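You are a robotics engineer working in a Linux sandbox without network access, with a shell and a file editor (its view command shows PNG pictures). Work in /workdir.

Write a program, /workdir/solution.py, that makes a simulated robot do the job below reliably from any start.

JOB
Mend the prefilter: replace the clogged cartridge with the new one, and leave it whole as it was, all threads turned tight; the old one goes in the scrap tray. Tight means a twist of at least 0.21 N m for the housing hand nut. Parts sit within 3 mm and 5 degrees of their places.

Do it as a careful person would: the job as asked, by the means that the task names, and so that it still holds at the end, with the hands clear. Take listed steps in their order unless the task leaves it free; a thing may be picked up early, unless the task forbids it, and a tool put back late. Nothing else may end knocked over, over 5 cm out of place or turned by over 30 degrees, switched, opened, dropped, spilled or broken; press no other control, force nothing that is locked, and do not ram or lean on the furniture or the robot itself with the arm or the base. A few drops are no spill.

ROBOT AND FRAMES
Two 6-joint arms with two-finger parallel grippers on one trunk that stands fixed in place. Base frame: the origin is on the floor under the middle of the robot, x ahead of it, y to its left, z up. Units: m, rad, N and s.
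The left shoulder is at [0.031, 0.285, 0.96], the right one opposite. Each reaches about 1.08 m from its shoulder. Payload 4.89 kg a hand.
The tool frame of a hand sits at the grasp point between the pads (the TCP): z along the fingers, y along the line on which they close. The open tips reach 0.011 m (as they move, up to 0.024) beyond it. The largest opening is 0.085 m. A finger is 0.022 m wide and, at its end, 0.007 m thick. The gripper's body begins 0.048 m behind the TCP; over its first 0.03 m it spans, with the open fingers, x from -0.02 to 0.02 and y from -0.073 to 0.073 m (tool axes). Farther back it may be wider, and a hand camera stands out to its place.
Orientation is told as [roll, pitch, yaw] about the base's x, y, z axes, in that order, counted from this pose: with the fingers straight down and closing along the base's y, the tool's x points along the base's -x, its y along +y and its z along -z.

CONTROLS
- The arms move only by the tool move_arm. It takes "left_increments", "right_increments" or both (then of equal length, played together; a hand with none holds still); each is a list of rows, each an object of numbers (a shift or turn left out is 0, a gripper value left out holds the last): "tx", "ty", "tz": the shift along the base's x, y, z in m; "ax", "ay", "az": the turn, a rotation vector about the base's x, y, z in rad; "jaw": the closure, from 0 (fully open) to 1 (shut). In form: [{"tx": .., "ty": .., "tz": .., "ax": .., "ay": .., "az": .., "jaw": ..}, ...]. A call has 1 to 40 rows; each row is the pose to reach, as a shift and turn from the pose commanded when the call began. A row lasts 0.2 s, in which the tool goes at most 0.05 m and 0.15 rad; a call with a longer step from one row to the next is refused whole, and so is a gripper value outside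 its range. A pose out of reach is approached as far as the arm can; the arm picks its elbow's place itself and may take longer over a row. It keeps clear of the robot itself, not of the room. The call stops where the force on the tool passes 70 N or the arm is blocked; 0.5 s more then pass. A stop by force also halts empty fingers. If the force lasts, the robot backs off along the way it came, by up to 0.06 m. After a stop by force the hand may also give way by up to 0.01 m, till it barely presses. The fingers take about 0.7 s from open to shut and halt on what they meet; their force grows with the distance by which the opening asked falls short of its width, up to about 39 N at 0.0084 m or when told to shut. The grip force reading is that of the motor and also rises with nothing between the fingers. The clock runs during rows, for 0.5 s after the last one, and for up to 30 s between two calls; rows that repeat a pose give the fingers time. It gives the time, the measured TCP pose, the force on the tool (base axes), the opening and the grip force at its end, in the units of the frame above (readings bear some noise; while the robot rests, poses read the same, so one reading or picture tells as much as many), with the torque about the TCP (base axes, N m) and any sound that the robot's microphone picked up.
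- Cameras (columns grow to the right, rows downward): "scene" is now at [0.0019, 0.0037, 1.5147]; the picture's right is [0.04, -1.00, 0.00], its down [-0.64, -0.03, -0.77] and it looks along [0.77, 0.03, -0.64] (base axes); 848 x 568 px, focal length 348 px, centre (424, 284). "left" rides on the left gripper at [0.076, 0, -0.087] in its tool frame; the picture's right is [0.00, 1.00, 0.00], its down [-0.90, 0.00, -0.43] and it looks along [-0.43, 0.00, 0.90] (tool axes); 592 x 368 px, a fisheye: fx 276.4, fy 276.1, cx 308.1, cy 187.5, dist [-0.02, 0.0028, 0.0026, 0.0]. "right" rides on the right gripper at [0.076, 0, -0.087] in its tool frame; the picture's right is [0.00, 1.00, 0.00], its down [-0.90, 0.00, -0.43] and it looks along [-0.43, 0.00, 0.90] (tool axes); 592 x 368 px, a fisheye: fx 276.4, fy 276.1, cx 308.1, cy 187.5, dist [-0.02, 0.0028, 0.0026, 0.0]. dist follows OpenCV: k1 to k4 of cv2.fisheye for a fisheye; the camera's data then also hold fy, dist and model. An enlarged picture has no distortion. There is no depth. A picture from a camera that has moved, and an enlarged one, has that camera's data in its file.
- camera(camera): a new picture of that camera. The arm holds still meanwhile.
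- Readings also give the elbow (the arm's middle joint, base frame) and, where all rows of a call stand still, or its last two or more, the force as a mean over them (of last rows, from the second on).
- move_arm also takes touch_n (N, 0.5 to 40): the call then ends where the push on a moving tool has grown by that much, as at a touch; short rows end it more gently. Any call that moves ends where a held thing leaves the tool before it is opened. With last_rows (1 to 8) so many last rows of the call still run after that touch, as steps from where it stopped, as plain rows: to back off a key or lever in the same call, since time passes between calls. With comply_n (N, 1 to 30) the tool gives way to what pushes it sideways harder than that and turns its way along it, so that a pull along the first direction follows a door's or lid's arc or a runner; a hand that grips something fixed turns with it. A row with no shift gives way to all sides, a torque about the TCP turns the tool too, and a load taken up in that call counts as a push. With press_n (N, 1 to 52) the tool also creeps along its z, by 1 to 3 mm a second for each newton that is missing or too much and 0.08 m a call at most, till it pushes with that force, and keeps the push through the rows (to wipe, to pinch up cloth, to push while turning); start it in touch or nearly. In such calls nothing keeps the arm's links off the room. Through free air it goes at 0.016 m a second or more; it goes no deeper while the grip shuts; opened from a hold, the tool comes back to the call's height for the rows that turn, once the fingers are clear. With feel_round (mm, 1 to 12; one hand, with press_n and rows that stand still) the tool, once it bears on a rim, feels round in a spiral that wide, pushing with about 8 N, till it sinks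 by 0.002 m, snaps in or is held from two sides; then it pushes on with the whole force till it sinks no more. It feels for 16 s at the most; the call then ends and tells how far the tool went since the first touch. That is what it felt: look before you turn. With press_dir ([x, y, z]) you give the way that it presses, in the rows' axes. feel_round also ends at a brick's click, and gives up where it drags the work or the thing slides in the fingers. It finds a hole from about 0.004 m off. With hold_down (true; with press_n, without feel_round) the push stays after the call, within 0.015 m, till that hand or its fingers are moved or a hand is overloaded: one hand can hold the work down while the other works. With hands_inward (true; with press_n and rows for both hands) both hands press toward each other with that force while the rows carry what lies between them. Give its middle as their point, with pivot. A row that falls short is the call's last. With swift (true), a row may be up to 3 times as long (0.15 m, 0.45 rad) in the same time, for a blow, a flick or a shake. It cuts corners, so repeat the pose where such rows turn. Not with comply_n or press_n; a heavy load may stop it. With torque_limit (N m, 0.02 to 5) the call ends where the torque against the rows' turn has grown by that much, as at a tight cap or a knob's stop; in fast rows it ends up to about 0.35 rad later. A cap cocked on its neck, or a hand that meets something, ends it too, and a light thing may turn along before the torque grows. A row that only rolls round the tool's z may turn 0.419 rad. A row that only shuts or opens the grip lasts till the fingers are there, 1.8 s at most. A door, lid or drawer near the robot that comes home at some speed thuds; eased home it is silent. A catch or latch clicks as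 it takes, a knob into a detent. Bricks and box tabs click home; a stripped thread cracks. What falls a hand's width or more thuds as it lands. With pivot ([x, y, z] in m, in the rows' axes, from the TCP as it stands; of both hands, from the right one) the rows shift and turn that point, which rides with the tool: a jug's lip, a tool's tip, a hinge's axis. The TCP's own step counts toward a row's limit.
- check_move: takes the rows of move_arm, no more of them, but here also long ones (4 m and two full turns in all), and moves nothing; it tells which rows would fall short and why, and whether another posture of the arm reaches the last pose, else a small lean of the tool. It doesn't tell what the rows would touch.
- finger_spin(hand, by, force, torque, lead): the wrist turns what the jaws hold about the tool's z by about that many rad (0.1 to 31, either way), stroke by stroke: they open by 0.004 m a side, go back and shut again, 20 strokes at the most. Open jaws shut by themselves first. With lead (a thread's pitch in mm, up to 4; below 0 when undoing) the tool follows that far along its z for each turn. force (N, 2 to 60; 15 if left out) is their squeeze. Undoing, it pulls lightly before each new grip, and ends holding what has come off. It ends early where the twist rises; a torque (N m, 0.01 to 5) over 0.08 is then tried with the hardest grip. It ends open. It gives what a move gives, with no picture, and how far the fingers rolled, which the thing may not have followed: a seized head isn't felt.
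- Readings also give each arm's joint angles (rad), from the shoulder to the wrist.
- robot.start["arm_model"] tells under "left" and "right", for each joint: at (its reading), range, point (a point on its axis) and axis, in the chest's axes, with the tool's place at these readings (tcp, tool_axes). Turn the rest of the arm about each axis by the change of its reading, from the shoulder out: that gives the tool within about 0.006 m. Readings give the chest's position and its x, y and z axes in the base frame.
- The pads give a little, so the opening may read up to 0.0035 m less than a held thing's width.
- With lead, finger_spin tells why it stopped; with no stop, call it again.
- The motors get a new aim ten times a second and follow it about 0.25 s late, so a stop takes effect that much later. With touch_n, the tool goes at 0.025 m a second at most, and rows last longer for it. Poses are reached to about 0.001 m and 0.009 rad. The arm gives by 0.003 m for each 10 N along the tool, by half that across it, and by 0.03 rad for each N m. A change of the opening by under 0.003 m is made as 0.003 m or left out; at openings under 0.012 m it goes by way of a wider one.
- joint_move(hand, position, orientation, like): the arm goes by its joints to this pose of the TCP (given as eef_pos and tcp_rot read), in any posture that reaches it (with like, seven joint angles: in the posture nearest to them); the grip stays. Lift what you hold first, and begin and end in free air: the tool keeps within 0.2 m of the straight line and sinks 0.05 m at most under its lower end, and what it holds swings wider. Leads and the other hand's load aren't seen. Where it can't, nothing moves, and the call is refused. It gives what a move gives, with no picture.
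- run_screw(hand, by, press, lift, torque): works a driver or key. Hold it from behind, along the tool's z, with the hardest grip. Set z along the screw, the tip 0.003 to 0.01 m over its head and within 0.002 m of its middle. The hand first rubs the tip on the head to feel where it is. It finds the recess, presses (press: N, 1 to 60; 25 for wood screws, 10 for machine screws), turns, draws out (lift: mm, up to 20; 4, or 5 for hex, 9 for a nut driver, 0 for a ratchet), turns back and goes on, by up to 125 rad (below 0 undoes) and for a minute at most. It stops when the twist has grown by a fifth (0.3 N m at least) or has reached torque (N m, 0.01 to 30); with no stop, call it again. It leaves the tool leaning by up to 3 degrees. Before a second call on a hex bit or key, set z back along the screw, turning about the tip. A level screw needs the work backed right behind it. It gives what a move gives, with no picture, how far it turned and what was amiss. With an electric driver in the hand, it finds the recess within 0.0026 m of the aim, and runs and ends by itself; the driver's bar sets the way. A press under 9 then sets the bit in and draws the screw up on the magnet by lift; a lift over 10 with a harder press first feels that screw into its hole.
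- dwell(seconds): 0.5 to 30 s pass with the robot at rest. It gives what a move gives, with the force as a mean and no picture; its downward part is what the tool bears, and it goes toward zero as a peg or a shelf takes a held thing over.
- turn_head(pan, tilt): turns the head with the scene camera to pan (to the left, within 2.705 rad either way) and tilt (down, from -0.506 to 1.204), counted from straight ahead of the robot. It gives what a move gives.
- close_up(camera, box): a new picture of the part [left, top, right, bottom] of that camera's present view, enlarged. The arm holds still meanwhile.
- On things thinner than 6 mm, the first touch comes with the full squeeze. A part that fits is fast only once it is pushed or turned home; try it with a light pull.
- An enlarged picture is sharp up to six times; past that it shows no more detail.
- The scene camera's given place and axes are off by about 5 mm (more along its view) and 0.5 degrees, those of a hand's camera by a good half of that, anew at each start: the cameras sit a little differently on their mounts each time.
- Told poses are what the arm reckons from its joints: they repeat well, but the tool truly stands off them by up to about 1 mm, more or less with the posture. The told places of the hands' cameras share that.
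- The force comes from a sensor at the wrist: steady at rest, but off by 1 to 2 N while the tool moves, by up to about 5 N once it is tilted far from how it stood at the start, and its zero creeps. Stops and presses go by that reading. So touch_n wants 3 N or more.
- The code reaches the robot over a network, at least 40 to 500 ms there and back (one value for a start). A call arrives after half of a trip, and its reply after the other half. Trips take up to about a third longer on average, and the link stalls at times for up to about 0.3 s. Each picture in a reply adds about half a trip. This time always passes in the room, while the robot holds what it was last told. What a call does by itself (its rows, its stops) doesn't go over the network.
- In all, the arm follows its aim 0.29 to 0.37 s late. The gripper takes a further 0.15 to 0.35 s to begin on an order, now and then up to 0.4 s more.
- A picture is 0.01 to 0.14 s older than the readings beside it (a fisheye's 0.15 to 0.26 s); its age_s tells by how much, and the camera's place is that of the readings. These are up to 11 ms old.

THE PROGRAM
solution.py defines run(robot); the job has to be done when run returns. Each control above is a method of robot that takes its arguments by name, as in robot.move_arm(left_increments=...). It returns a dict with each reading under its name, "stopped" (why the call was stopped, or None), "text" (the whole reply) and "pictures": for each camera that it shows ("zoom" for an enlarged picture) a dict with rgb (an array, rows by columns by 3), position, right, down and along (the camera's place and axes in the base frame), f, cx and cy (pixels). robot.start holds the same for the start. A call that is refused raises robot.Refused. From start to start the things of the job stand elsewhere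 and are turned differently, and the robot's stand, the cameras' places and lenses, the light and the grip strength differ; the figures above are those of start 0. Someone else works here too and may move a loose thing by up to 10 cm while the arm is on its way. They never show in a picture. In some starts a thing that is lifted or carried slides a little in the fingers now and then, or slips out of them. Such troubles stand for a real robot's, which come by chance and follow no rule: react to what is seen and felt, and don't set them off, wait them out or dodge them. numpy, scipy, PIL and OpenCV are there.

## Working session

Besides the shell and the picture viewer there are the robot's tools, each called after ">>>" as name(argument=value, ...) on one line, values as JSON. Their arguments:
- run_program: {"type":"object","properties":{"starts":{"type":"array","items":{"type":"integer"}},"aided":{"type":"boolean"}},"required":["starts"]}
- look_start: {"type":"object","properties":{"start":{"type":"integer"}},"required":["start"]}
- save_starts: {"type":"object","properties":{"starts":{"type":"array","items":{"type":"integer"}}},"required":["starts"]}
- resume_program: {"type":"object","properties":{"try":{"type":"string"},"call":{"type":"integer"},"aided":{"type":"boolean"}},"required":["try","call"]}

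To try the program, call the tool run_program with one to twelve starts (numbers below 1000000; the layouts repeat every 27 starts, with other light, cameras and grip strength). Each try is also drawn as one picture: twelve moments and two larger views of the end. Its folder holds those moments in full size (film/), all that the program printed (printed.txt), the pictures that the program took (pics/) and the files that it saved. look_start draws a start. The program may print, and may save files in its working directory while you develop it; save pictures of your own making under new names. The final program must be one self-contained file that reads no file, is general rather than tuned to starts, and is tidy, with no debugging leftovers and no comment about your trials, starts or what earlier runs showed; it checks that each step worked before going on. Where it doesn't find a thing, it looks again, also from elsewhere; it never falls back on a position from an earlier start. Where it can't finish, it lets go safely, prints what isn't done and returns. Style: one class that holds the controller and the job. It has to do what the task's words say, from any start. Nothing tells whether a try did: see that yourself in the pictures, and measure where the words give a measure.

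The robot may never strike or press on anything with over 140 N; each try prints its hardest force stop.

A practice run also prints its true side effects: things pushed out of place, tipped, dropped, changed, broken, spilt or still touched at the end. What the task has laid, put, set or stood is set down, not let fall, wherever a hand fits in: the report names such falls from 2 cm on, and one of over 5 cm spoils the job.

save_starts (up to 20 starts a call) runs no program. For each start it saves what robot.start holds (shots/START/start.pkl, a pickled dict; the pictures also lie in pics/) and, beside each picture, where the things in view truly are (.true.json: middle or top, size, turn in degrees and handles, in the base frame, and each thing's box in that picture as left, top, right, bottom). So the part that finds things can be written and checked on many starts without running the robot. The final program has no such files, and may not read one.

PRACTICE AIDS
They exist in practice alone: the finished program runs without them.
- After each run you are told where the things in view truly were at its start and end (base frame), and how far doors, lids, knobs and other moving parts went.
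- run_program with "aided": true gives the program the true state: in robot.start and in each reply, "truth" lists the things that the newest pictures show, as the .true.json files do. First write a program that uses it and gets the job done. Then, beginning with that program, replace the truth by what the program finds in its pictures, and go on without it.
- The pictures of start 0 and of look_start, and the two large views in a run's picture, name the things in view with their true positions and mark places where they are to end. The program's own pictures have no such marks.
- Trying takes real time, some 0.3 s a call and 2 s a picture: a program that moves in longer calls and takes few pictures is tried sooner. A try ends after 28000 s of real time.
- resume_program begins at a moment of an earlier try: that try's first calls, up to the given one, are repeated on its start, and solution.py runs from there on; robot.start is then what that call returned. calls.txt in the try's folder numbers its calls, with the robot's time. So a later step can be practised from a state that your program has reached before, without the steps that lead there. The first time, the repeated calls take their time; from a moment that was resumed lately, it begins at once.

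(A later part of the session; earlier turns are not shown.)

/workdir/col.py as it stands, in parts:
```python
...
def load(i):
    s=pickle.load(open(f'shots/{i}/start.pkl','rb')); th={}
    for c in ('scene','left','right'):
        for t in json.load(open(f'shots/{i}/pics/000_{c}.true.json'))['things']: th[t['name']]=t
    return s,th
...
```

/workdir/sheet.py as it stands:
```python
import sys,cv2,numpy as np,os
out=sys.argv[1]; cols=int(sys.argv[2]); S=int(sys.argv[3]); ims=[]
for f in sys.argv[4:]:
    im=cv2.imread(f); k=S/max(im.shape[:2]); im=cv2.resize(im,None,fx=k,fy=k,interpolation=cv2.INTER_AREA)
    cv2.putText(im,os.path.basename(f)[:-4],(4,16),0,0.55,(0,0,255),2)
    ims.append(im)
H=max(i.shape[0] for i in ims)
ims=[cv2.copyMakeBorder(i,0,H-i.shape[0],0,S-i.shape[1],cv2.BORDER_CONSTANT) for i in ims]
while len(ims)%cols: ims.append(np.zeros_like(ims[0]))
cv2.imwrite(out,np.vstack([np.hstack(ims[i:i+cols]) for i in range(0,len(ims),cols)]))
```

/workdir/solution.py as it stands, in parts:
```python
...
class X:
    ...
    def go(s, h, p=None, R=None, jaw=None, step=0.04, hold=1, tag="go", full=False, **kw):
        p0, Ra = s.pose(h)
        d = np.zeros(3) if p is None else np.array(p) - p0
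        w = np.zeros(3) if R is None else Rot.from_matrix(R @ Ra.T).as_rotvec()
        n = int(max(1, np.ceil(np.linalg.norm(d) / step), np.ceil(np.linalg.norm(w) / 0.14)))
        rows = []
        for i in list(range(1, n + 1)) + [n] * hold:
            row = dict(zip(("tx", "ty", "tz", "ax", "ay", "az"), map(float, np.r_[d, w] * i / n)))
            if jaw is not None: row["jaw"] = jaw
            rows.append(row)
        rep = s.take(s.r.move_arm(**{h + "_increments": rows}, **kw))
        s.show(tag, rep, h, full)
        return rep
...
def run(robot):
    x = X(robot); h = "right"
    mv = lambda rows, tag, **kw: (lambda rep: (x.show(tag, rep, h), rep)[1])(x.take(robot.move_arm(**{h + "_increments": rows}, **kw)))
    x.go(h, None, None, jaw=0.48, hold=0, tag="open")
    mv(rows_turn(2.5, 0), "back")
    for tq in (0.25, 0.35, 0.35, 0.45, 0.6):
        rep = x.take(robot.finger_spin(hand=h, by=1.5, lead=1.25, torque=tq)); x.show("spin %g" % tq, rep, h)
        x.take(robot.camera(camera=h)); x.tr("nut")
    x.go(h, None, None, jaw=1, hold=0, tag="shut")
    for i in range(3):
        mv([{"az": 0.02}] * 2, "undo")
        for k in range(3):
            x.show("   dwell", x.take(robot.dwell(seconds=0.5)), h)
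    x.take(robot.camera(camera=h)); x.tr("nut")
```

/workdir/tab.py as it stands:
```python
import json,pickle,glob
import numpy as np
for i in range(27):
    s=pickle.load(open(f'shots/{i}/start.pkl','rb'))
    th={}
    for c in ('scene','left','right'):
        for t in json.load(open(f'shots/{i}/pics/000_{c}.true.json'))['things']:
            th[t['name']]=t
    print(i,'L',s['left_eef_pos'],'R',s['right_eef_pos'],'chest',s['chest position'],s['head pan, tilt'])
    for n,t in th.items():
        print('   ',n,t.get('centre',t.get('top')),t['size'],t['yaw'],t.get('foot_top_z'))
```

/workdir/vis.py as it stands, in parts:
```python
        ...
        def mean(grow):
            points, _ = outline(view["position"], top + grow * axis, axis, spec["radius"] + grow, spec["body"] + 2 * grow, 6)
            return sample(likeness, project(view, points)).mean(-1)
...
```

```bash
cd /workdir && ls runs/002_start0/pics runs/004_start7/pics runs/006_start7/pics | grep png; python3 tab.py | head -60; cat runs/006_start7/printed.txt | cut -c1-260 | head -40
```

```text
000_left.png
000_right.png
000_scene.png
001_zoom.png
002_zoom.png
003_zoom.png
000_left.png
000_right.png
000_scene.png
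003_zoom.png
009_right.png
012_right.png
015_right.png
018_right.png
092_right.png
093_scene.png
094_zoom.png
101_zoom.png
104_right.png
107_zoom.png
115_zoom.png
117_zoom.png
125_zoom.png
133_zoom.png
134_zoom.png
0 L [0.5306, 0.181, 1.0706] R [0.598, -0.3229, 1.1368] chest [-0.0001, 0.0002, 0.9601] [0.042, 0.691]
    new cartridge [0.877, -0.168, 0.772] [0.044, 0.042, 0.064] 56.0 [0.74, 0.804]
    filter housing [0.85, -0.01, 0.813] [0.058, 0.057, 0.078] -90.0 [0.774, 0.852]
    housing hand nut [0.85, -0.01, 0.861] [0.032, 0.032, 0.019] -90.0 [0.852, 0.871]
    scrap tray inside [0.829, 0.178, 0.744] [0.12, 0.14] -6.0 None
    scrap tray [0.829, 0.178, 0.755] [0.15, 0.13, 0.03] -96.0 [0.74, 0.77]
1 L [0.6508, 0.4069, 1.0651] R [0.5326, -0.1736, 1.0537] chest [0.0002, 0.0001, 0.96] [0.204, 0.763]
    new cartridge [0.739, 0.08, 0.772] [0.044, 0.042, 0.064] -155.0 [0.74, 0.804]
    filter housing [0.8, -0.01, 0.813] [0.058, 0.057, 0.078] -90.0 [0.774, 0.852]
    housing hand nut [0.8, -0.01, 0.861] [0.032, 0.032, 0.019] -90.0 [0.852, 0.871]
    scrap tray inside [0.806, 0.257, 0.744] [0.12, 0.14] 12.0 None
    scrap tray [0.806, 0.257, 0.755] [0.15, 0.13, 0.03] -78.0 [0.74, 0.77]
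2 L [0.5297, 0.3099, 1.1167] R [0.5414, -0.1443, 1.1448] chest [0.0001, -0.0, 0.9599] [-0.044, 0.567]
    new cartridge [0.928, -0.109, 0.772] [0.044, 0.042, 0.064] -105.0 [0.74, 0.804]
    filter housing [0.85, 0.09, 0.813] [0.058, 0.057, 0.078] -90.0 [0.774, 0.852]
    housing hand nut [0.85, 0.09, 0.861] [0.032, 0.032, 0.019] -90.0 [0.852, 0.871]
    scrap tray inside [0.933, 0.272, 0.744] [0.12, 0.14] -4.0 None
3 L [0.5065, 0.2408, 1.1456] R [0.5176, -0.2147, 1.1417] chest [0.0001, -0.0, 0.96] [0.143, 0.778]
    new cartridge [0.747, -0.111, 0.772] [0.044, 0.042, 0.064] -158.0 [0.74, 0.804]
    filter housing [0.85, -0.06, 0.813] [0.058, 0.057, 0.078] -90.0 [0.774, 0.852]
    housing hand nut [0.85, -0.06, 0.861] [0.032, 0.032, 0.019] -90.0 [0.852, 0.871]
    scrap tray inside [0.853, 0.174, 0.744] [0.12, 0.14] 21.0 None
4 L [0.5791, 0.237, 1.0559] R [0.5159, -0.3265, 1.1166] chest [0.0001, -0.0001, 0.96] [-0.152, 0.691]
    new cartridge [0.853, -0.268, 0.772] [0.044, 0.042, 0.064] 123.0 [0.74, 0.804]
    filter housing [0.75, -0.06, 0.813] [0.058, 0.057, 0.078] -90.0 [0.774, 0.852]
    housing hand nut [0.75, -0.06, 0.861] [0.032, 0.032, 0.019] -90.0 [0.852, 0.871]
    scrap tray inside [0.733, 0.195, 0.744] [0.12, 0.14] 37.0 None
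    scrap tray [0.733, 0.195, 0.755] [0.15, 0.13, 0.03] -53.0 [0.74, 0.77]
5 L [0.6637, 0.3954, 1.0665] R [0.5457, -0.1281, 1.0578] chest [0.0001, -0.0, 0.96] [0.405, 0.78]
    new cartridge [0.759, 0.202, 0.772] [0.044, 0.042, 0.064] 114.0 [0.74, 0.804]
    filter housing [0.85, 0.09, 0.813] [0.058, 0.057, 0.078] -90.0 [0.774, 0.852]
    housing hand nut [0.85, 0.09, 0.861] [0.032, 0.032, 0.019] -90.0 [0.852, 0.871]
    scrap tray inside [0.812, 0.357, 0.744] [0.12, 0.14] -29.0 None
    scrap tray [0.812, 0.357, 0.755] [0.15, 0.13, 0.03] -119.0 [0.74, 0.77]
6 L [0.5201, 0.2095, 1.0955] R [0.5547, -0.2557, 1.1282] chest [-0.0001, -0.0001, 0.9602] [0.014, 0.784]
    new cartridge [0.635, -0.037, 0.772] [0.044, 0.042, 0.064] 38.0 [0.74, 0.804]
    filter housing [0.75, -0.01, 0.813] [0.058, 0.057, 0.078] -90.0 [0.774, 0.852]
    housing hand nut [0.75, -0.01, 0.861] [0.032, 0.032, 0.019] -90.0 [0.852, 0.871]
    scrap tray inside [0.748, 0.191, 0.744] [0.12, 0.14] -8.0 None
    scrap tray [0.748, 0.191, 0.755] [0.15, 0.13, 0.03] -98.0 [0.74, 0.77]
7 L [0.582, 0.1562, 1.0577] R [0.5741, -0.3397, 1.0582] chest [-0.0001, 0.0, 0.96] [0.073, 0.766]
    new cartridge [0.768, -0.201, 0.772] [0.044, 0.042, 0.064] -41.0 [0.74, 0.804]
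    filter housing [0.75, -0.06, 0.813] [0.058, 0.057, 0.078] -90.0 [0.774, 0.852]
    housing hand nut [0.75, -0.06, 0.861] [0.032, 0.032, 0.019] -90.0 [0.852, 0.871]
    scrap tray inside [0.743, 0.18, 0.744] [0.12, 0.14] -32.0 None
    scrap tray [0.743, 0.18, 0.755] [0.15, 0.13, 0.03] -122.0 [0.74, 0.77]
8 L [0.5615, 0.2675, 1.0633] R [0.5437, -0.1369, 1.0653] chest [-0.0001, -0.0003, 0.9599] [0.157, 0.752]
    new cartridge [0.716, -0.097, 0.772] [0.044, 0.042, 0.064] 122.0 [0.74, 0.804]
    filter housing [0.8, 0.04, 0.813] [0.058, 0.057, 0.078] -90.0 [0.774, 0.852]
    housing hand nut [0.8, 0.04, 0.861] [0.032, 0.032, 0.019] -90.0 [0.852, 0.871]
    scrap tray inside [0.831, 0.29, 0.744] [0.12, 0.14] 8.0 None
    scrap tray [0.831, 0.29, 0.755] [0.15, 0.13, 0.03] -82.0 [0.74, 0.77]
9 L [0.6513, 0.2493, 1.0838] R [0.5419, -0.1425, 1.1173] chest [0.0001, 0.0001, 0.96] [0.063, 0.707]
    new cartridge [0.808, -0.11, 0.772] [0.044, 0.042, 0.064] 34.0 [0.74, 0.804]
    filter housing [0.85, 0.04, 0.813] [0.058, 0.057, 0.078] -90.0 [0.774, 0.852]
    housing hand nut [0.85, 0.04, 0.861] [0.032, 0.032, 0.019] -90.0 [0.852, 0.871]
    scrap tray inside [0.816, 0.192, 0.744] [0.12, 0.14] 16.0 None
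    scrap tray [0.816, 0.192, 0.755] [0.15, 0.13, 0.03] -74.0 [0.74, 0.77]
10 L [0.5206, 0.2072, 1.1476] R [0.5539, -0.3327, 1.0716] chest [-0.0001, 0.0002, 0.9599] [0.007, 0.738]
    new cartridge [0.713, -0.21, 0.772] [0.044, 0.042, 0.064] 43.0 [0.74, 0.804]
go t 117.8 p [0.6594, -0.1499, 0.9169] r [-0.002, 0.0, 0.003] F [-0.4, -0.5, 0.0] T [0.08, -0.04, 0.0] w 0.0304 42.4 stop None []
go t 119.5 p [0.6602, -0.1497, 0.7754] r [-0.002, 0.0, 0.003] F [-0.6, 0.0, -0.1] T [0.0, -0.08, 0.01] w 0.0304 42.8 stop None []
go t 120.9 p [0.6606, -0.1506, 0.7651] r [-0.002, -0.002, -0.005] F [-0.8, 0.0, 1.6] T [0.01, -0.09, 0.02] w 0.03 43.3 stop stopped in row 2 (right hand): the force on the tool changed by as much as was asked; the commanded pose now lies on the row's line, as 
go t 122.4 p [0.6606, -0.1506, 0.7651] r [-0.002, -0.002, -0.005] F [-0.6, 0.0, 0.3] T [-0.01, -0.07, 0.02] w 0.0596 0.0 stop None []
go t 123.7 p [0.66, -0.1497, 0.8104] r [-0.002, -0.002, -0.005] F [0.7, -0.7, 0.0] T [0.11, 0.09, 0.0] w 0.0596 0.1 stop None []
     {'name': 'housing hand nut', 'centre': [0.661, -0.151, 0.749], 'size': [0.032, 0.032, 0.019], 'yaw': -70.0, 'tilt': 0, 'foot_top_z': [0.74, 0.759]}
go t 125.3 p [0.6602, -0.1508, 0.9199] r [-0.002, 0.004, 0.003] F [0.6, -0.5, -0.1] T [0.07, 0.1, 0.01] w 0.0853 0.0 stop None []
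go t 127.2 p [0.7491, -0.0595, 0.9101] r [0.0, -0.518, 0.304] F [0.5, -2.8, -1.0] T [0.33, -0.03, 0.15] w 0.0853 0.1 stop None []
go t 128.6 p [0.7506, -0.0602, 0.8345] r [0.0, -0.52, 0.303] F [0.9, -1.7, -0.6] T [0.21, 0.07, 0.1] w 0.0853 0.0 stop None []
go t 131.0 p [0.7505, -0.0602, 0.8346] r [0.0, -0.52, 0.303] F [1.1, -1.8, -0.3] T [0.21, 0.09, 0.11] w 0.0573 42.2 stop None []
go t 132.1 p [0.7507, -0.0598, 0.8366] r [0.0, -0.52, 0.295] F [0.5, -2.3, -0.7] T [0.27, 0.06, 0.12] w 0.0573 42.3 stop None []
go t 133.2 p [0.7507, -0.06, 0.8381] r [0.0, -0.52, 0.304] F [0.9, -2.0, -1.7] T [0.25, 0.03, 0.1] w 0.0573 42.4 stop None []
go t 134.2 p [0.7508, -0.0601, 0.8406] r [0.0, -0.52, 0.304] F [1.1, -2.0, -1.2] T [0.23, 0.1, 0.11] w 0.0573 42.3 stop None []
go t 135.3 p [0.7508, -0.06, 0.8428] r [0.0, -0.52, 0.295] F [0.4, -1.4, -0.7] T [0.15, 0.04, 0.05] w 0.0573 43.0 stop None []
go t 137.6 p [0.7503, -0.0603, 0.9453] r [0.0, -0.52, 0.295] F [-0.4, -1.9, -1.7] T [0.23, -0.14, 0.06] w 0.0573 42.5 stop None []
     {'name': 'new cartridge', 'centre': [0.768, -0.201, 0.772], 'size': [0.044, 0.042, 0.064], 'yaw': -41.0, 'tilt': 0, 'foot_top_z': [0.74, 0.804]}
     {'name': 'filter housing', 'centre': [0.75, -0.06, 0.924], 'size': [0.058, 0.057, 0.078], 'yaw': -90.0, 'tilt': 0, 'foot_top_z': [0.885, 0.963]}
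     {'name': 'housing hand nut', 'centre': [0.661, -0.151, 0.749], 'size': [0.032, 0.032, 0.019], 'yaw': -70.0, 'tilt': 0, 'foot_top_z': [0.74, 0.759]}
     {'name': 'clogged cartridge', 'centre': [0.75, -0.06, 0.806], 'size': [0.044, 0.042, 0.064], 'yaw': -90.0, 'tilt': 0, 'foot_top_z': [0.774, 0.838]}
go t 139.8 p [0.6695, -0.2692, 0.9448] r [-0.001, -0.522, 0.304] F [0.3, -2.2, -1.3] T [0.27, 0.01, 0.1] w 0.0573 42.6 stop None []
     {'name': 'new cartridge', 'centre': [0.768, -0.201, 0.772], 'size': [0.044, 0.042, 0.064], 'yaw': -41.0, 'tilt': 0, 'foot_top_z': [0.74, 0.804]}
     {'name': 'filter housing', 'centre': [0.669, -0.269, 0.923], 'size': [0.058, 0.057, 0.078], 'yaw': -90.0, 'tilt': 0, 'foot_top_z': [0.884, 0.962]}
     {'name': 'housing hand nut', 'centre': [0.661, -0.151, 0.749], 'size': [0.032, 0.032, 0.019], 'yaw': -70.0, 'tilt': 0, 'foot_top_z': [0.74, 0.759]}
     {'name': 'scrap tray inside', 'top': [0.743, 0.18, 0.744], 'size': [0.12, 0.14], 'yaw': -32.0}
     {'name': 'scrap tray', 'centre': [0.743, 0.18, 0.755], 'size': [0.15, 0.13, 0.03], 'yaw': -122.0, 'tilt': 0, 'foot_top_z': [0.74, 0.77]}
     {'name': 'leaflet', 'centre': [1.058, 0.087, 0.873], 'size': [0.42, 0.193, 0.265], 'yaw': -94.0, 'tilt': 0, 'foot_top_z': [0.74, 1.005]}
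     {'name': 'clogged cartridge', 'centre': [0.75, -0.06, 0.806], 'size': [0.044, 0.042, 0.064], 'yaw': -90.0, 'tilt': 0, 'foot_top_z': [0.774, 0.838]}
go t 141.6 p [0.6695, -0.2705, 0.8096] r [-0.001, -0.522, 0.304] F [0.5, -2.1, -0.8] T [0.24, 0.04, 0.12] w 0.0573 42.7 stop None []
go t 143.0 p [0.6711, -0.2705, 0.8006] r [-0.001, -0.522, 0.304] F [0.5, -2.5, 0.1] T [0.32, 0.08, 0.15] w 0.0573 42.1 stop stopped in row 1 (right hand): the force on the tool changed by as much as was asked; the commanded pose now lies on the row's line, as 
go t 144.3 p [0.6701, -0.2707, 0.8007] r [0.0, -0.522, 0.302] F [0.5, -2.6, -0.6] T [0.31, 0.01, 0.13] w 0.0853 0.0 stop None []
go t 145.8 p [0.6699, -0.2699, 0.9097] r [0.002, -0.517, 0.293] F [1.0, -2.3, -0.9] T [0.29, 0.07, 0.12] w 0.0853 0.0 stop None []
go t 147.9 p [0.7499, -0.0596, 0.9097] r [-0.002, -0.52, 0.302] F [0.3, -1.7, -0.7] T [0.21, -0.01, 0.07] w 0.0853 0.1 stop None []
go t 149.4 p [0.7504, -0.0604, 0.8251] r [-0.002, -0.522, 0.302] F [0.0, -2.3, -0.3] T [0.26, -0.01, 0.12] w 0.0853 0.1 stop None []
go t 151.8 p [0.7503, -0.0603, 0.8252] r [-0.002, -0.522, 0.302] F [0.0, -2.0, -0.3] T [0.24, -0.01, 0.12] w 0.0412 42.8 stop None []
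go t 152.9 p [0.7504, -0.0603, 0.8269] r [-0.002, -0.522, 0.302] F [0.9, -2.2, -1.9] T [0.26, 0.07, 0.13] w 0.0412 42.6 stop None []
go t 154.0 p [0.7506, -0.0604, 0.8292] r [0.01, -0.515, 0.295] F [-0.5, -2.4, -1.8] T [0.29, -0.09, 0.1] w 0.0412 42.5 stop None []
go t 155.1 p [0.7507, -0.0601, 0.8311] r [-0.002, -0.522, 0.302] F [-0.1, -1.9, -3.0] T [0.28, -0.11, 0.09] w 0.0412 42.1 stop None []
go t 156.2 p [0.7506, -0.0602, 0.8329] r [-0.002, -0.522, 0.302] F [-0.1, -1.7, -2.7] T [0.22, -0.08, 0.06] w 0.0412 42.0 stop None []
go t 158.7 p [0.7499, -0.0603, 0.9458] r [0.002, -0.515, 0.3] F [0.4, -1.5, -1.3] T [0.15, 0.04, 0.05] w 0.0412 41.6 stop None []
     {'name': 'new cartridge', 'centre': [0.768, -0.201, 0.772], 'size': [0.044, 0.042, 0.064], 'yaw': -41.0, 'tilt': 0, 'foot_top_z': [0.74, 0.804]}
```

```bash
cd /workdir && python3 sheet.py v/s1.png 3 560 runs/002_start0/pics/001_zoom.png runs/002_start0/pics/002_zoom.png runs/002_start0/pics/003_zoom.png runs/006_start7/pics/094_zoom.png runs/006_start7/pics/104_right.png runs/006_start7/pics/107_zoom.png runs/006_start7/pics/115_zoom.png runs/006_start7/pics/125_zoom.png runs/006_start7/pics/133_zoom.png
```

```text
(no output)
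```

View /workdir/v/s1.png

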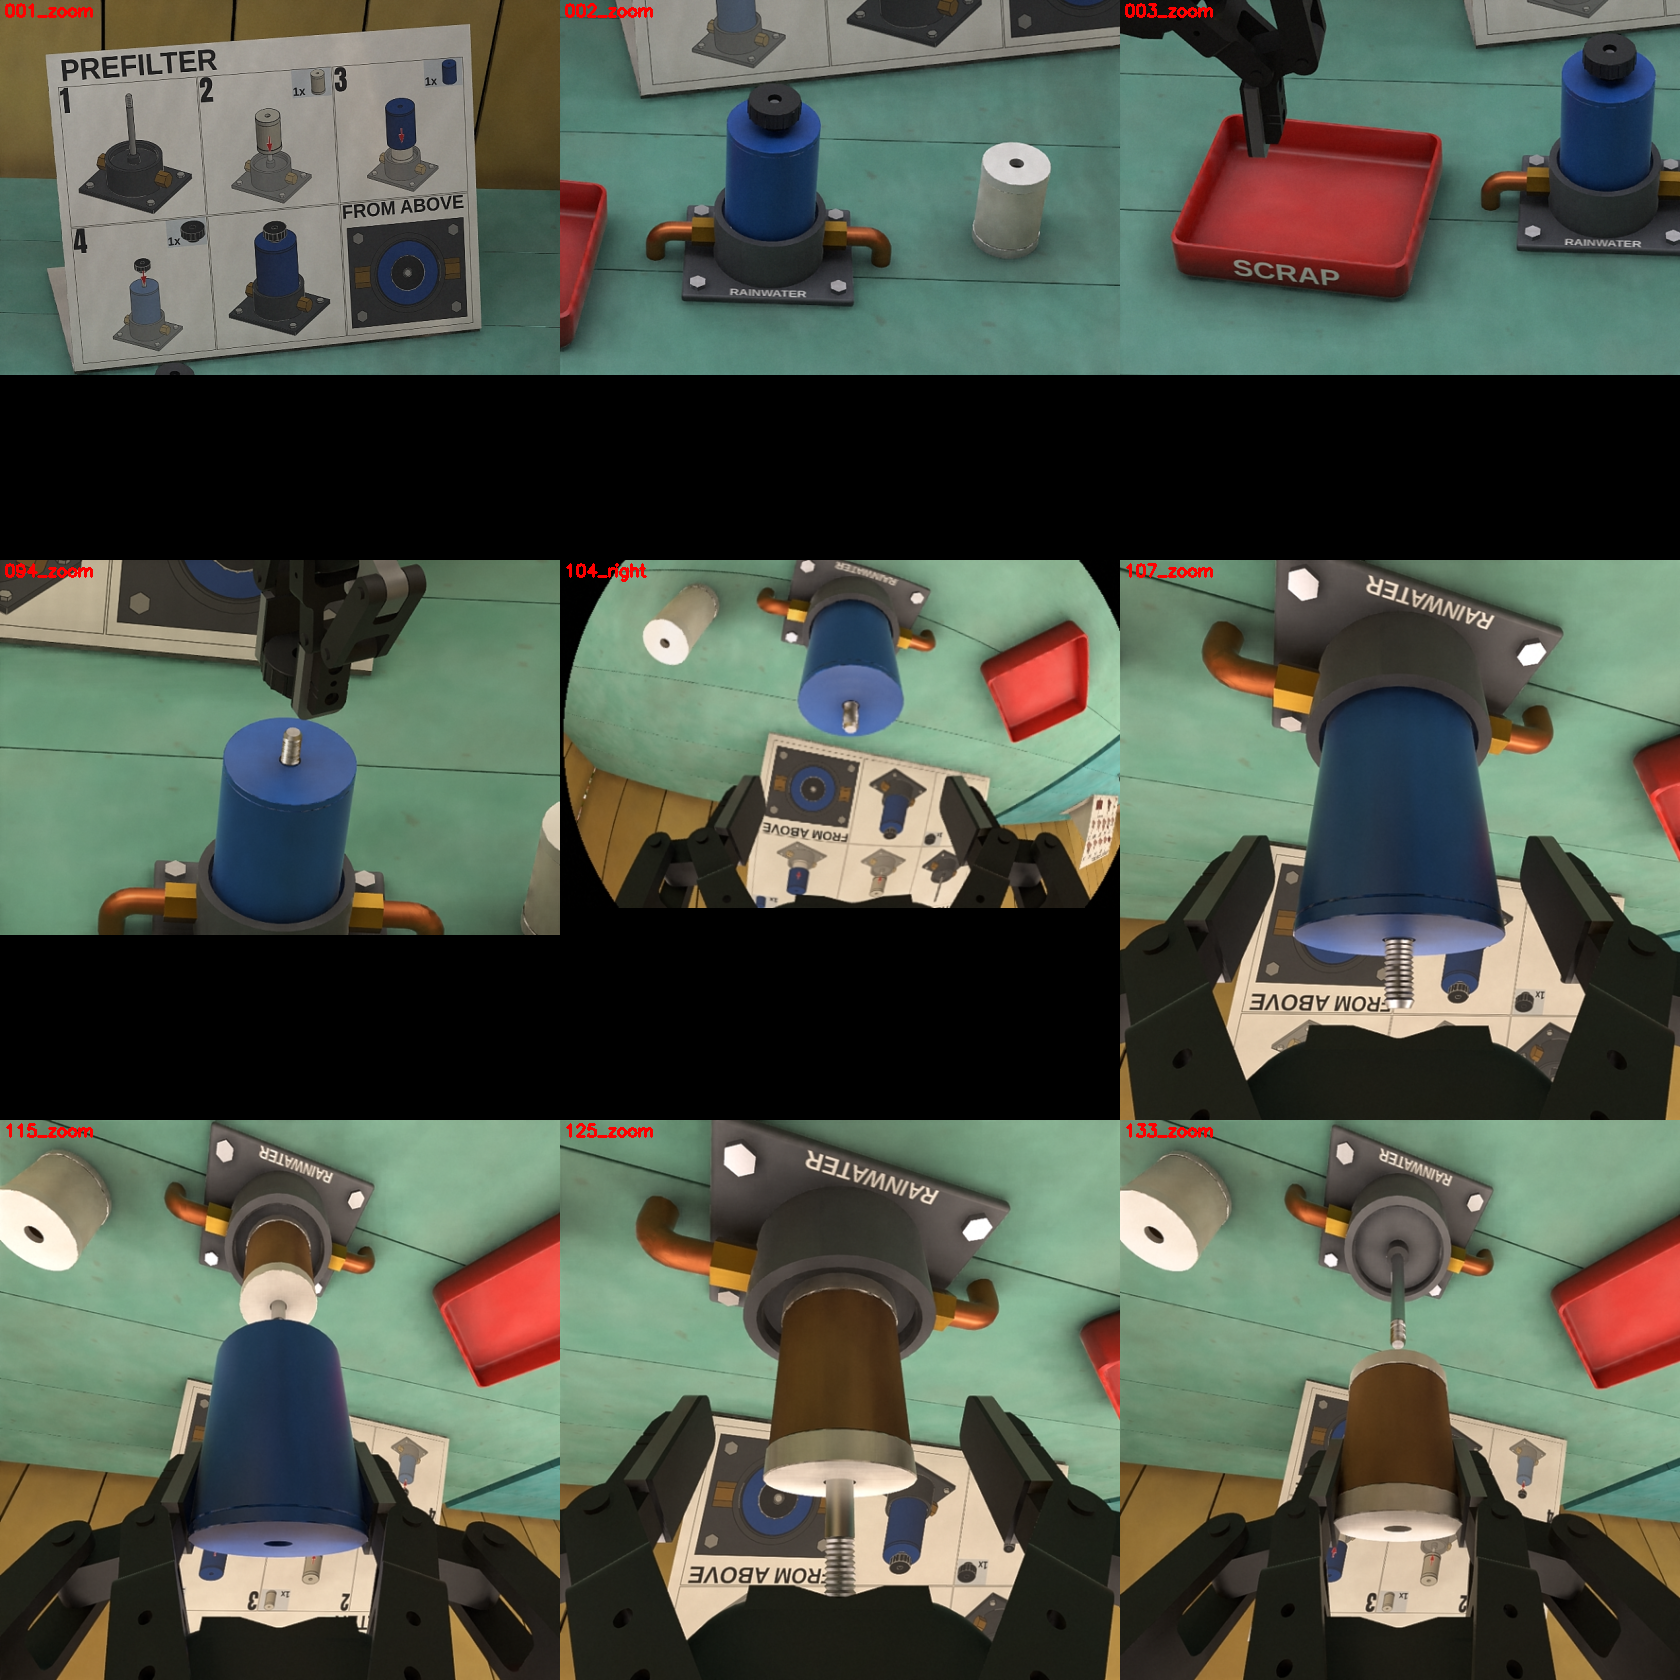

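```bash
cd /workdir && head -20 runs/009_start7/calls.txt | cut -c1-200; cat runs/006_start7/pics/107_zoom.json; echo; cat runs/006_start7/pics/104_right.json; echo; cat runs/002_start0/pics/002_zoom.json; echo; python3 - <<'E'
import pickle
s=pickle.load(open('shots/0/start.pkl','rb'))
print(s.keys()); print({k:v for k,v in s['pictures']['left'].items() if k!='rgb'}); print(s['arm_model']['left'])
E
sed -n '/^def run/,$p' runs/002_start0/solution.py; cut -c1-400 runs/002_start0/printed.txt | head -40
```

```text
1 2.7 s move_arm
2 4.2 s move_arm
3 6.1 s move_arm
4 7.6 s move_arm
5 10.5 s move_arm
6 11.8 s move_arm
7 11.9 s camera
8 12.8 s move_arm
9 14.1 s move_arm
10 17.0 s move_arm
11 18.9 s move_arm
12 21.9 s move_arm
13 23.2 s move_arm
14 23.3 s camera
15 24.2 s move_arm
16 25.5 s move_arm
17 28.4 s move_arm
18 30.5 s move_arm
19 33.4 s move_arm
20 34.7 s move_arm
{"position": [0.646, -0.0916, 0.8716], "right": [-0.2984, 0.9544, -0.0006], "down": [0.5418, 0.1699, 0.8232], "along": [0.7858, 0.2454, -0.5678], "f": 365.8, "cx": 291.0, "cy": 234.2, "age_s": 0.208}
{"position": [0.6446, -0.0909, 0.9474], "right": [-0.2986, 0.9544, -0.0004], "down": [0.5426, 0.1701, 0.8226], "along": [0.7852, 0.2454, -0.5687], "f": 276.4, "cx": 308.1, "cy": 187.5, "fy": 276.1, "dist": [-0.02, 0.0028, 0.0026, 0.0], "model": "fisheye", "age_s": 0.202}
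{"position": [0.0019, 0.0037, 1.5147], "right": [0.0419, -0.9991, 0.0], "down": [-0.6368, -0.0267, -0.7706], "along": [0.7699, 0.0323, -0.6373], "f": 2632.5, "cx": 189.2, "cy": 257.5, "age_s": 0.034}
dict_keys(['stopped', 'text', 'time_s', 'left_eef_pos', 'left_tcp_rot', 'left_contact_force', 'left_wrist_torque', 'left_grip_width', 'left_finger_force', 'left_joint angles', 'left_elbow', 'right_eef_pos', 'right_tcp_rot', 'right_contact_force', 'right_wrist_torque', 'right_grip_width', 'right_finger_force', 'right_joint angles', 'right_elbow', 'chest position', 'chest axes', 'head pan, tilt', 'pictures', 'arm_model'])
{'position': array([0.4547, 0.1816, 1.1577]), 'right': array([ 0.001 ,  1.    , -0.0015]), 'down': array([ 9.023e-01, -2.000e-04,  4.312e-01]), 'along': array([ 0.4312, -0.0018, -0.9023]), 'f': 276.4, 'cx': 308.1, 'cy': 187.5, 'fy': 276.1, 'dist': array([-0.02  ,  0.0028,  0.0026,  0.    ]), 'model': 'fisheye', 'age_s': 0.195}
{'at': [0.21206, 0.05812, 0.00017, 1.69681, 1.75632, 1.56905, 0.21049], 'range': [[-2.96706, 2.96706], [-1.65806, 1.95477], [0.0, 0.0], [0.03491, 2.86234], [-1.15192, 4.76475], [-2.96706, 2.96706], [-3.05433, 3.05433]], 'point': [[0.06, 0.42, 0.0], [0.0309, 0.2851, 0.0], [0.0309, 0.2851, 0.0], [0.0827, 0.408, 0.4243], [0.4594, 0.3268, 0.3525], [0.4326, 0.2027, 0.3525], [0.5305, 0.1814, 0.2527]], 'axis': [[0.0, 0.0, -1.0], [0.2105, 0.9776, 0.0], [0.0, 0.0, 0.0], [0.2105, 0.9776, 0.0], [-0.2105, -0.9776, 0.0], [0.9776, -0.2105, 0.0015], [-0.0011, 0.002, 1.0]], 'slides': [False, False, False, False, False, False, False], 'tcp': [0.5307, 0.1811, 0.1106], 'tool_axes': [[-1.0, 0.0016, -0.0011], [0.0016, 1.0, -0.002], [0.0011, -0.002, -1.0]]}
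def run(robot):
    s = robot.start
    print({k: v for k, v in s.items() if k not in ("pictures",)})
    r = robot.close_up(camera="scene", box=[400, 170, 540, 270])
    print(r["text"])
    r = robot.close_up(camera="scene", box=[400, 250, 510, 325])
    r = robot.close_up(camera="scene", box=[345, 260, 455, 335])
    print({k: v for k, v in r.items() if k not in ("pictures",)})
    print({k: v for k, v in r["pictures"]["zoom"].items() if k != "rgb"}, r["pictures"]["zoom"]["rgb"].shape)
{'stopped': None, 'text': 'time_s: 0.0\nleft_eef_pos: [0.5306, 0.181, 1.0706]\nleft_tcp_rot: [-0.002, -0.002, -0.002]\nleft_contact_force: [-0.2, 0.1, -0.2]\nleft_wrist_torque: [-0.01, -0.04, 0.0]\nleft_grip_width: 0.0853\nleft_finger_force: 0.1\nleft_joint angles: [0.213, 0.058, 0.0, 1.696, 1.756, 1.569, 0.211]\nleft_elbow: [0.0829, 0.408, 1.384]\nright_eef_pos: [0.598, -0.3229, 1.1368]\nright_tc
5.68 times; it has an f, cx and cy of its own
{'stopped': None, 'text': '7.57 times; it has an f, cx and cy of its own', '7.57 times; it has an f, cx and cy of its own': '', 'truth': [{'name': 'new cartridge', 'centre': [0.877, -0.168, 0.772], 'size': [0.044, 0.042, 0.064], 'yaw': 56.0, 'tilt': 0, 'foot_top_z': [0.74, 0.804]}, {'name': 'filter housing', 'centre': [0.85, -0.01, 0.813], 'size': [0.058, 0.057, 0.078], 'yaw': -90.0, 'tilt': 0, 'f
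{'position': array([0.0019, 0.0037, 1.5147]), 'right': array([ 0.0419, -0.9991,  0.    ]), 'down': array([-0.6368, -0.0267, -0.7706]), 'along': array([ 0.7699,  0.0323, -0.6373]), 'f': 2632.5, 'cx': 605.8, 'cy': 181.8, 'age_s': 0.031} (568, 848, 3)
```

```bash
mkdir -p /workdir/dev && cd /workdir && cat > dev/main.py <<'E'
"""Changes the cartridge of the prefilter.

The nut and the housing are taken off and stood on the bench, the clogged cartridge goes to the
scrap tray, and the new cartridge, the housing and the nut go back over the centre rod.
A part's pose is the middle of its top face and its axis, which points from foot to top.
"""
import cv2
import numpy as np
from scipy.optimize import least_squares
from scipy.spatial.transform import Rotation

UP = np.array([0.0, 0.0, 1.0])
HANDS = ("left", "right")
NUT, HOUSING, OLD, NEW = "hand nut", "housing", "clogged cartridge", "new cartridge"

# body: length of the wide part; hole: radius of the bore in the top; seat: height of the top over
# the bench when fitted; depth: how far under the top the TCP grips; side: colour of the mantle.
CARTRIDGE = dict(radius=0.0212, height=0.064, body=0.064, hole=0.0045, seat=0.098, depth=0.010)
PARTS = {
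    NUT: dict(radius=0.016, height=0.019, body=0.011, hole=0.0043, seat=0.131, depth=-0.008,
              colour="dark", side="dark"),
    HOUSING: dict(radius=0.0287, height=0.078, body=0.078, hole=0.0045, seat=0.112, depth=0.012,
                  colour="blue", side="blue"),
    OLD: dict(CARTRIDGE, colour="soiled", side="brown"),
    NEW: dict(CARTRIDGE, colour="white", side="white"),
}
ROD_TIP = 0.128         # over the bench
THREAD_LENGTH = 0.0085  # the nut rides this far over its seat before the thread takes it
TRAY_FLOOR, TRAY_RIM = 0.004, 0.030
PITCH = 0.00125
STROKE = 5.4            # rad, one sweep of the wrist
TWIST = 0.45            # N m, about twice what counts as tight

OPENING = 0.085
ARM_BASE = {"left": np.array([0.06, 0.42, 0.96]), "right": np.array([0.06, -0.42, 0.96])}
OUTWARD = {"left": 1.0, "right": -1.0}
ARM_SPAN, WRIST_SIDE, WRIST_LINK, TOOL_LENGTH = 0.808, 0.134, 0.100, 0.242
LEANS = (0.38, 0.52, 0.68)


def unit(vector):
    return vector / (np.linalg.norm(vector, axis=-1, keepdims=True) + 1e-12)


def ramp(value, low, high):
    return np.clip((value - low) / (high - low), 0.0, 1.0)


def apart(a, b):
    """Level distance between points."""
    return np.linalg.norm((a - b)[..., :2], axis=-1)


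def grid(centre, spans, step):
    ticks = [np.arange(-round(span / step), round(span / step) + 1) * step for span in spans]
    return centre + np.stack(np.meshgrid(*ticks, indexing="ij"), -1)


def attitude(yaw, lean):
    """Tool axes with the fingers closing level and leaning from plumb towards the direction yaw."""
    return Rotation.from_euler("ZY", [yaw, -lean]).as_matrix() @ np.diag([-1.0, 1.0, -1.0])


class PrefilterJob:
    def __init__(self, robot):
        self.robot = robot
        self.readings = dict(robot.start)
        self.lenses = {name: (robot.start["pictures"][name], self.mount(name)) for name in ("scene", *HANDS)}
        self.camera_errors = {}
        self.base = None        # the point of the bench top under the rod
        self.pipes = None       # their direction
        self.tray = None        # corners of its rim
        self.bench = None       # points of the bench top and the free room round each
        self.places = {}        # part -> (top, axis) as last seen
        self.held = None        # (hand, part, top and axis in the tool's axes)
        self.nut_hand = None

    # ------------------------------------------------------------------ moving

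    def call(self, control, **arguments):
        reply = getattr(self.robot, control)(**arguments)
        self.readings.update(reply)
        return reply

    def pose(self, hand):
        turn = Rotation.from_euler("xyz", self.readings[hand + "_tcp_rot"]).as_matrix()
        return np.array(self.readings[hand + "_eef_pos"]), turn @ attitude(0.0, 0.0)

    def play(self, hand, steps, first=(), **options):
        """Runs rows of (shift, turn); tells whether the call was stopped."""
        rows = [dict(zip(("tx", "ty", "tz", "ax", "ay", "az"), map(float, step))) for step in steps]
        return bool(self.call("move_arm", **{hand + "_increments": [*first, *rows]}, **options)["stopped"])

    def move(self, hand, position, frame=None, pace=0.035, **options):
        """A straight move that starts and ends softly; tells whether it was stopped."""
        here, now = self.pose(hand)
        turn = np.zeros(3) if frame is None else Rotation.from_matrix(frame @ now.T).as_rotvec()
        count = int(max(np.linalg.norm(position - here) / pace, np.linalg.norm(turn) / 0.105)) + 1
        share = np.linspace(0.0, 1.0, min(count, 38) + 1)[1:]
        share = share - 0.35 * np.sin(2 * np.pi * share) / (2 * np.pi)
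        return self.play(hand, np.outer([*share, 1.0, 1.0], np.r_[position - here, turn]), **options)

    def go(self, hand, position, frame=None, pace=0.035, within=0.012):
        """A move through free air that has to arrive; corrects until it is within the tolerance."""
        for _ in range(3):
            if self.move(hand, position, frame, pace):
                raise RuntimeError(f"the {hand} arm was stopped: {self.readings['stopped']}")
            miss = np.linalg.norm(self.pose(hand)[0] - position)
            if miss < within:
                return
        if miss > max(within, 0.003):
            raise RuntimeError(f"the {hand} arm falls {miss * 1000:.0f} mm short")

    def feel_to(self, hand, position, force):
        """A slow move that ends at a touch; gives how far short of its aim it ended."""
        here = self.pose(hand)[0]
        count = int(np.linalg.norm(position - here) / 0.02) + 1
        self.play(hand, np.outer([*np.arange(1, count + 1) / count, 1.0], np.r_[position - here, 0, 0, 0]), touch_n=force)
        return (position - self.pose(hand)[0]) @ unit(position - here)

    def set_jaws(self, hand, width):
        self.play(hand, [], first=[{"jaw": max(0.0, 1.0 - width / OPENING)}])

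    def rise(self, hand, height):
        here = self.pose(hand)[0]
        if here[2] < height - 0.003:
            self.go(hand, np.r_[here[:2], height], pace=0.025)

    def travel(self, hand, position, frame):
        """Up, and then across to over the position, clear of the rod."""
        height = self.travel_height(frame, self.held)
        self.rise(hand, self.travel_height(self.pose(hand)[1], self.held))
        here, now = self.pose(hand)
        goal = np.r_[position[:2], max(height, position[2])]
        roll = self.wrist(hand, goal, frame)[1] - self.wrist(hand, here, now)[1]
        if abs(roll) > 2.0:
            self.go(hand, here, Rotation.from_rotvec(-0.6 * roll * now[:, 2]).as_matrix() @ now)
        self.go(hand, goal, frame)

    def travel_height(self, frame, held=None):
        lowest = -0.055
        if held:
            _, part, top, axis = held
            lowest = min((frame @ (top - PARTS[part]["height"] * axis))[2] - 0.016, -0.045)
        return self.base[2] + ROD_TIP - lowest

    def rest(self):
        """Takes the hands aside, out of the scene camera's view of the bench."""
        for hand in HANDS:
            aside = ARM_BASE[hand] + [0.45, -0.03 * OUTWARD[hand], 0.16]
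            if np.linalg.norm(self.pose(hand)[0] - aside) > 0.02:
                if self.base is None:
                    self.go(hand, aside, attitude(0.0, 0.0))
                else:
                    self.travel(hand, aside, attitude(0.0, 0.0))

    # ------------------------------------------------------------------ planning

    @staticmethod
    def wrist(hand, position, frame):
        """Spare reach of the arm at a tool pose, and the roll of its last joint."""
        centre = position - TOOL_LENGTH * frame[:, 2] - ARM_BASE[hand]
        heading = np.arctan2(centre[1], centre[0]) + OUTWARD[hand] * np.arcsin(WRIST_SIDE / np.hypot(*centre[:2]))
        normal = np.array([-np.sin(heading), np.cos(heading), 0.0])
        link = unit(np.cross(frame[:, 2], normal))
        joint = centre - WRIST_LINK * link - (centre @ normal) * normal
        return ARM_SPAN - np.linalg.norm(joint), np.arctan2(link @ -frame[:, 1], link @ -frame[:, 0])

    def obstacles(self, but):
        """What stands on the bench, as upright cylinders: x, y, height of the top, radius."""
        things = [(self.base + 0.012 * UP, 0.075), (self.base + 0.041 * UP, 0.037)]
        things += [(self.base + s * self.pipes + 0.036 * UP, 0.011) for s in (-0.076, -0.062, -0.048, 0.048, 0.062, 0.076)]
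        things += [(top, PARTS[part]["radius"]) for part, (top, _) in self.places.items()
                   if part != but and not (self.on_rod(part) and but in self.places and self.on_rod(but))]
        things += [(self.base + ROD_TIP * UP, 0.005)] * (not (but in self.places and self.on_rod(but)))
        for a, b in zip(self.tray, np.roll(self.tray, 1, 0)):
            things += [(point, 0.004) for point in np.linspace(a, b, 15)]
        return np.array([[*top, radius] for top, radius in things])

    def clearance(self, position, frame, width, things):
        """The least gap between the gripper, taken as a set of balls, and the things."""
        finger = [(0.006, width / 2 + 0.003, 0.016, 0.006), (-0.006, width / 2 + 0.003, 0.016, 0.006),
                  (0.0, width / 2 + 0.003, -0.002, 0.012), (0.0, width / 2 + 0.012, -0.026, 0.016),
                  (0.0, 0.05, -0.062, 0.025)]
        balls = np.array([*finger, *np.multiply(finger, [1, -1, 1, 1]), (0.0, 0.0, -0.09, 0.04),
                          (0.0, 0.0, -0.15, 0.05), (0.08, 0.0, -0.097, 0.03), (0.045, 0.0, -0.12, 0.03)])
        centres = position + balls[:, :3] @ frame.T
        beside = np.maximum(apart(centres[:, None], things[:, :3]) - things[:, 3], 0.0)
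        above = np.maximum(centres[:, 2:] - things[:, 2], 0.0)
        return (np.hypot(beside, above) - balls[:, 3:]).min()

    def stance(self, hand, part, hold, top, things):
        """The best tool pose with the part, held as given, upright at top: cost, position, frame."""
        point, axis = hold
        lean = np.arctan2(-axis[0], -axis[2])
        heading = np.arctan2(*(top - ARM_BASE[hand])[1::-1])
        best = (np.inf, None, None)
        for swing in np.linspace(-2.0, 2.0, 41):
            frame = attitude(heading + swing, lean)
            position = top - frame @ point
            high = np.r_[position[:2], self.travel_height(frame, (hand, part, point, axis))]
            spare = min(self.wrist(hand, position, frame)[0], self.wrist(hand, high, frame)[0])
            gap = self.clearance(position, frame, self.open_width(part), things)
            cost = abs(swing) + 3 * ramp(gap, 0.015, 0.0) + 500 * max(-gap, 0.0) + ramp(spare, 0.04, 0.0)
            if spare > 0 and cost < best[0]:
                best = (cost, position, frame)
        return best

    def plan_grip(self, part, hands, goal):
        """Picks the hand and its lean so that it reaches both the part and the goal."""
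        top = self.places[part][0]
        things = self.obstacles(part)
        options = []
        for hand in hands:
            for lean in (0.0,) if part == NUT else LEANS:
                axis = attitude(0.0, lean).T @ UP
                hold = (PARTS[part]["depth"] * axis, axis)
                cost, position, frame = self.stance(hand, part, hold, top, things)
                if goal is not None and self.stance(hand, part, hold, goal, things)[1] is None:
                    continue
                options.append((cost + 2 * lean + apart(top, ARM_BASE[hand]), hand, frame))
        cost, hand, frame = min(options, key=lambda option: option[0], default=(np.inf, None, None))
        if frame is None:
            raise RuntimeError(f"the {part} is out of reach")
        return hand, frame

    @staticmethod
    def open_width(part):
        return 2 * PARTS[part]["radius"] + 0.018

    def on_rod(self, part):
        return apart(self.places[part][0], self.base) < 0.012

    def seat(self, part):
        return self.base + PARTS[part]["seat"] * UP

    def free_spot(self, hand, part):
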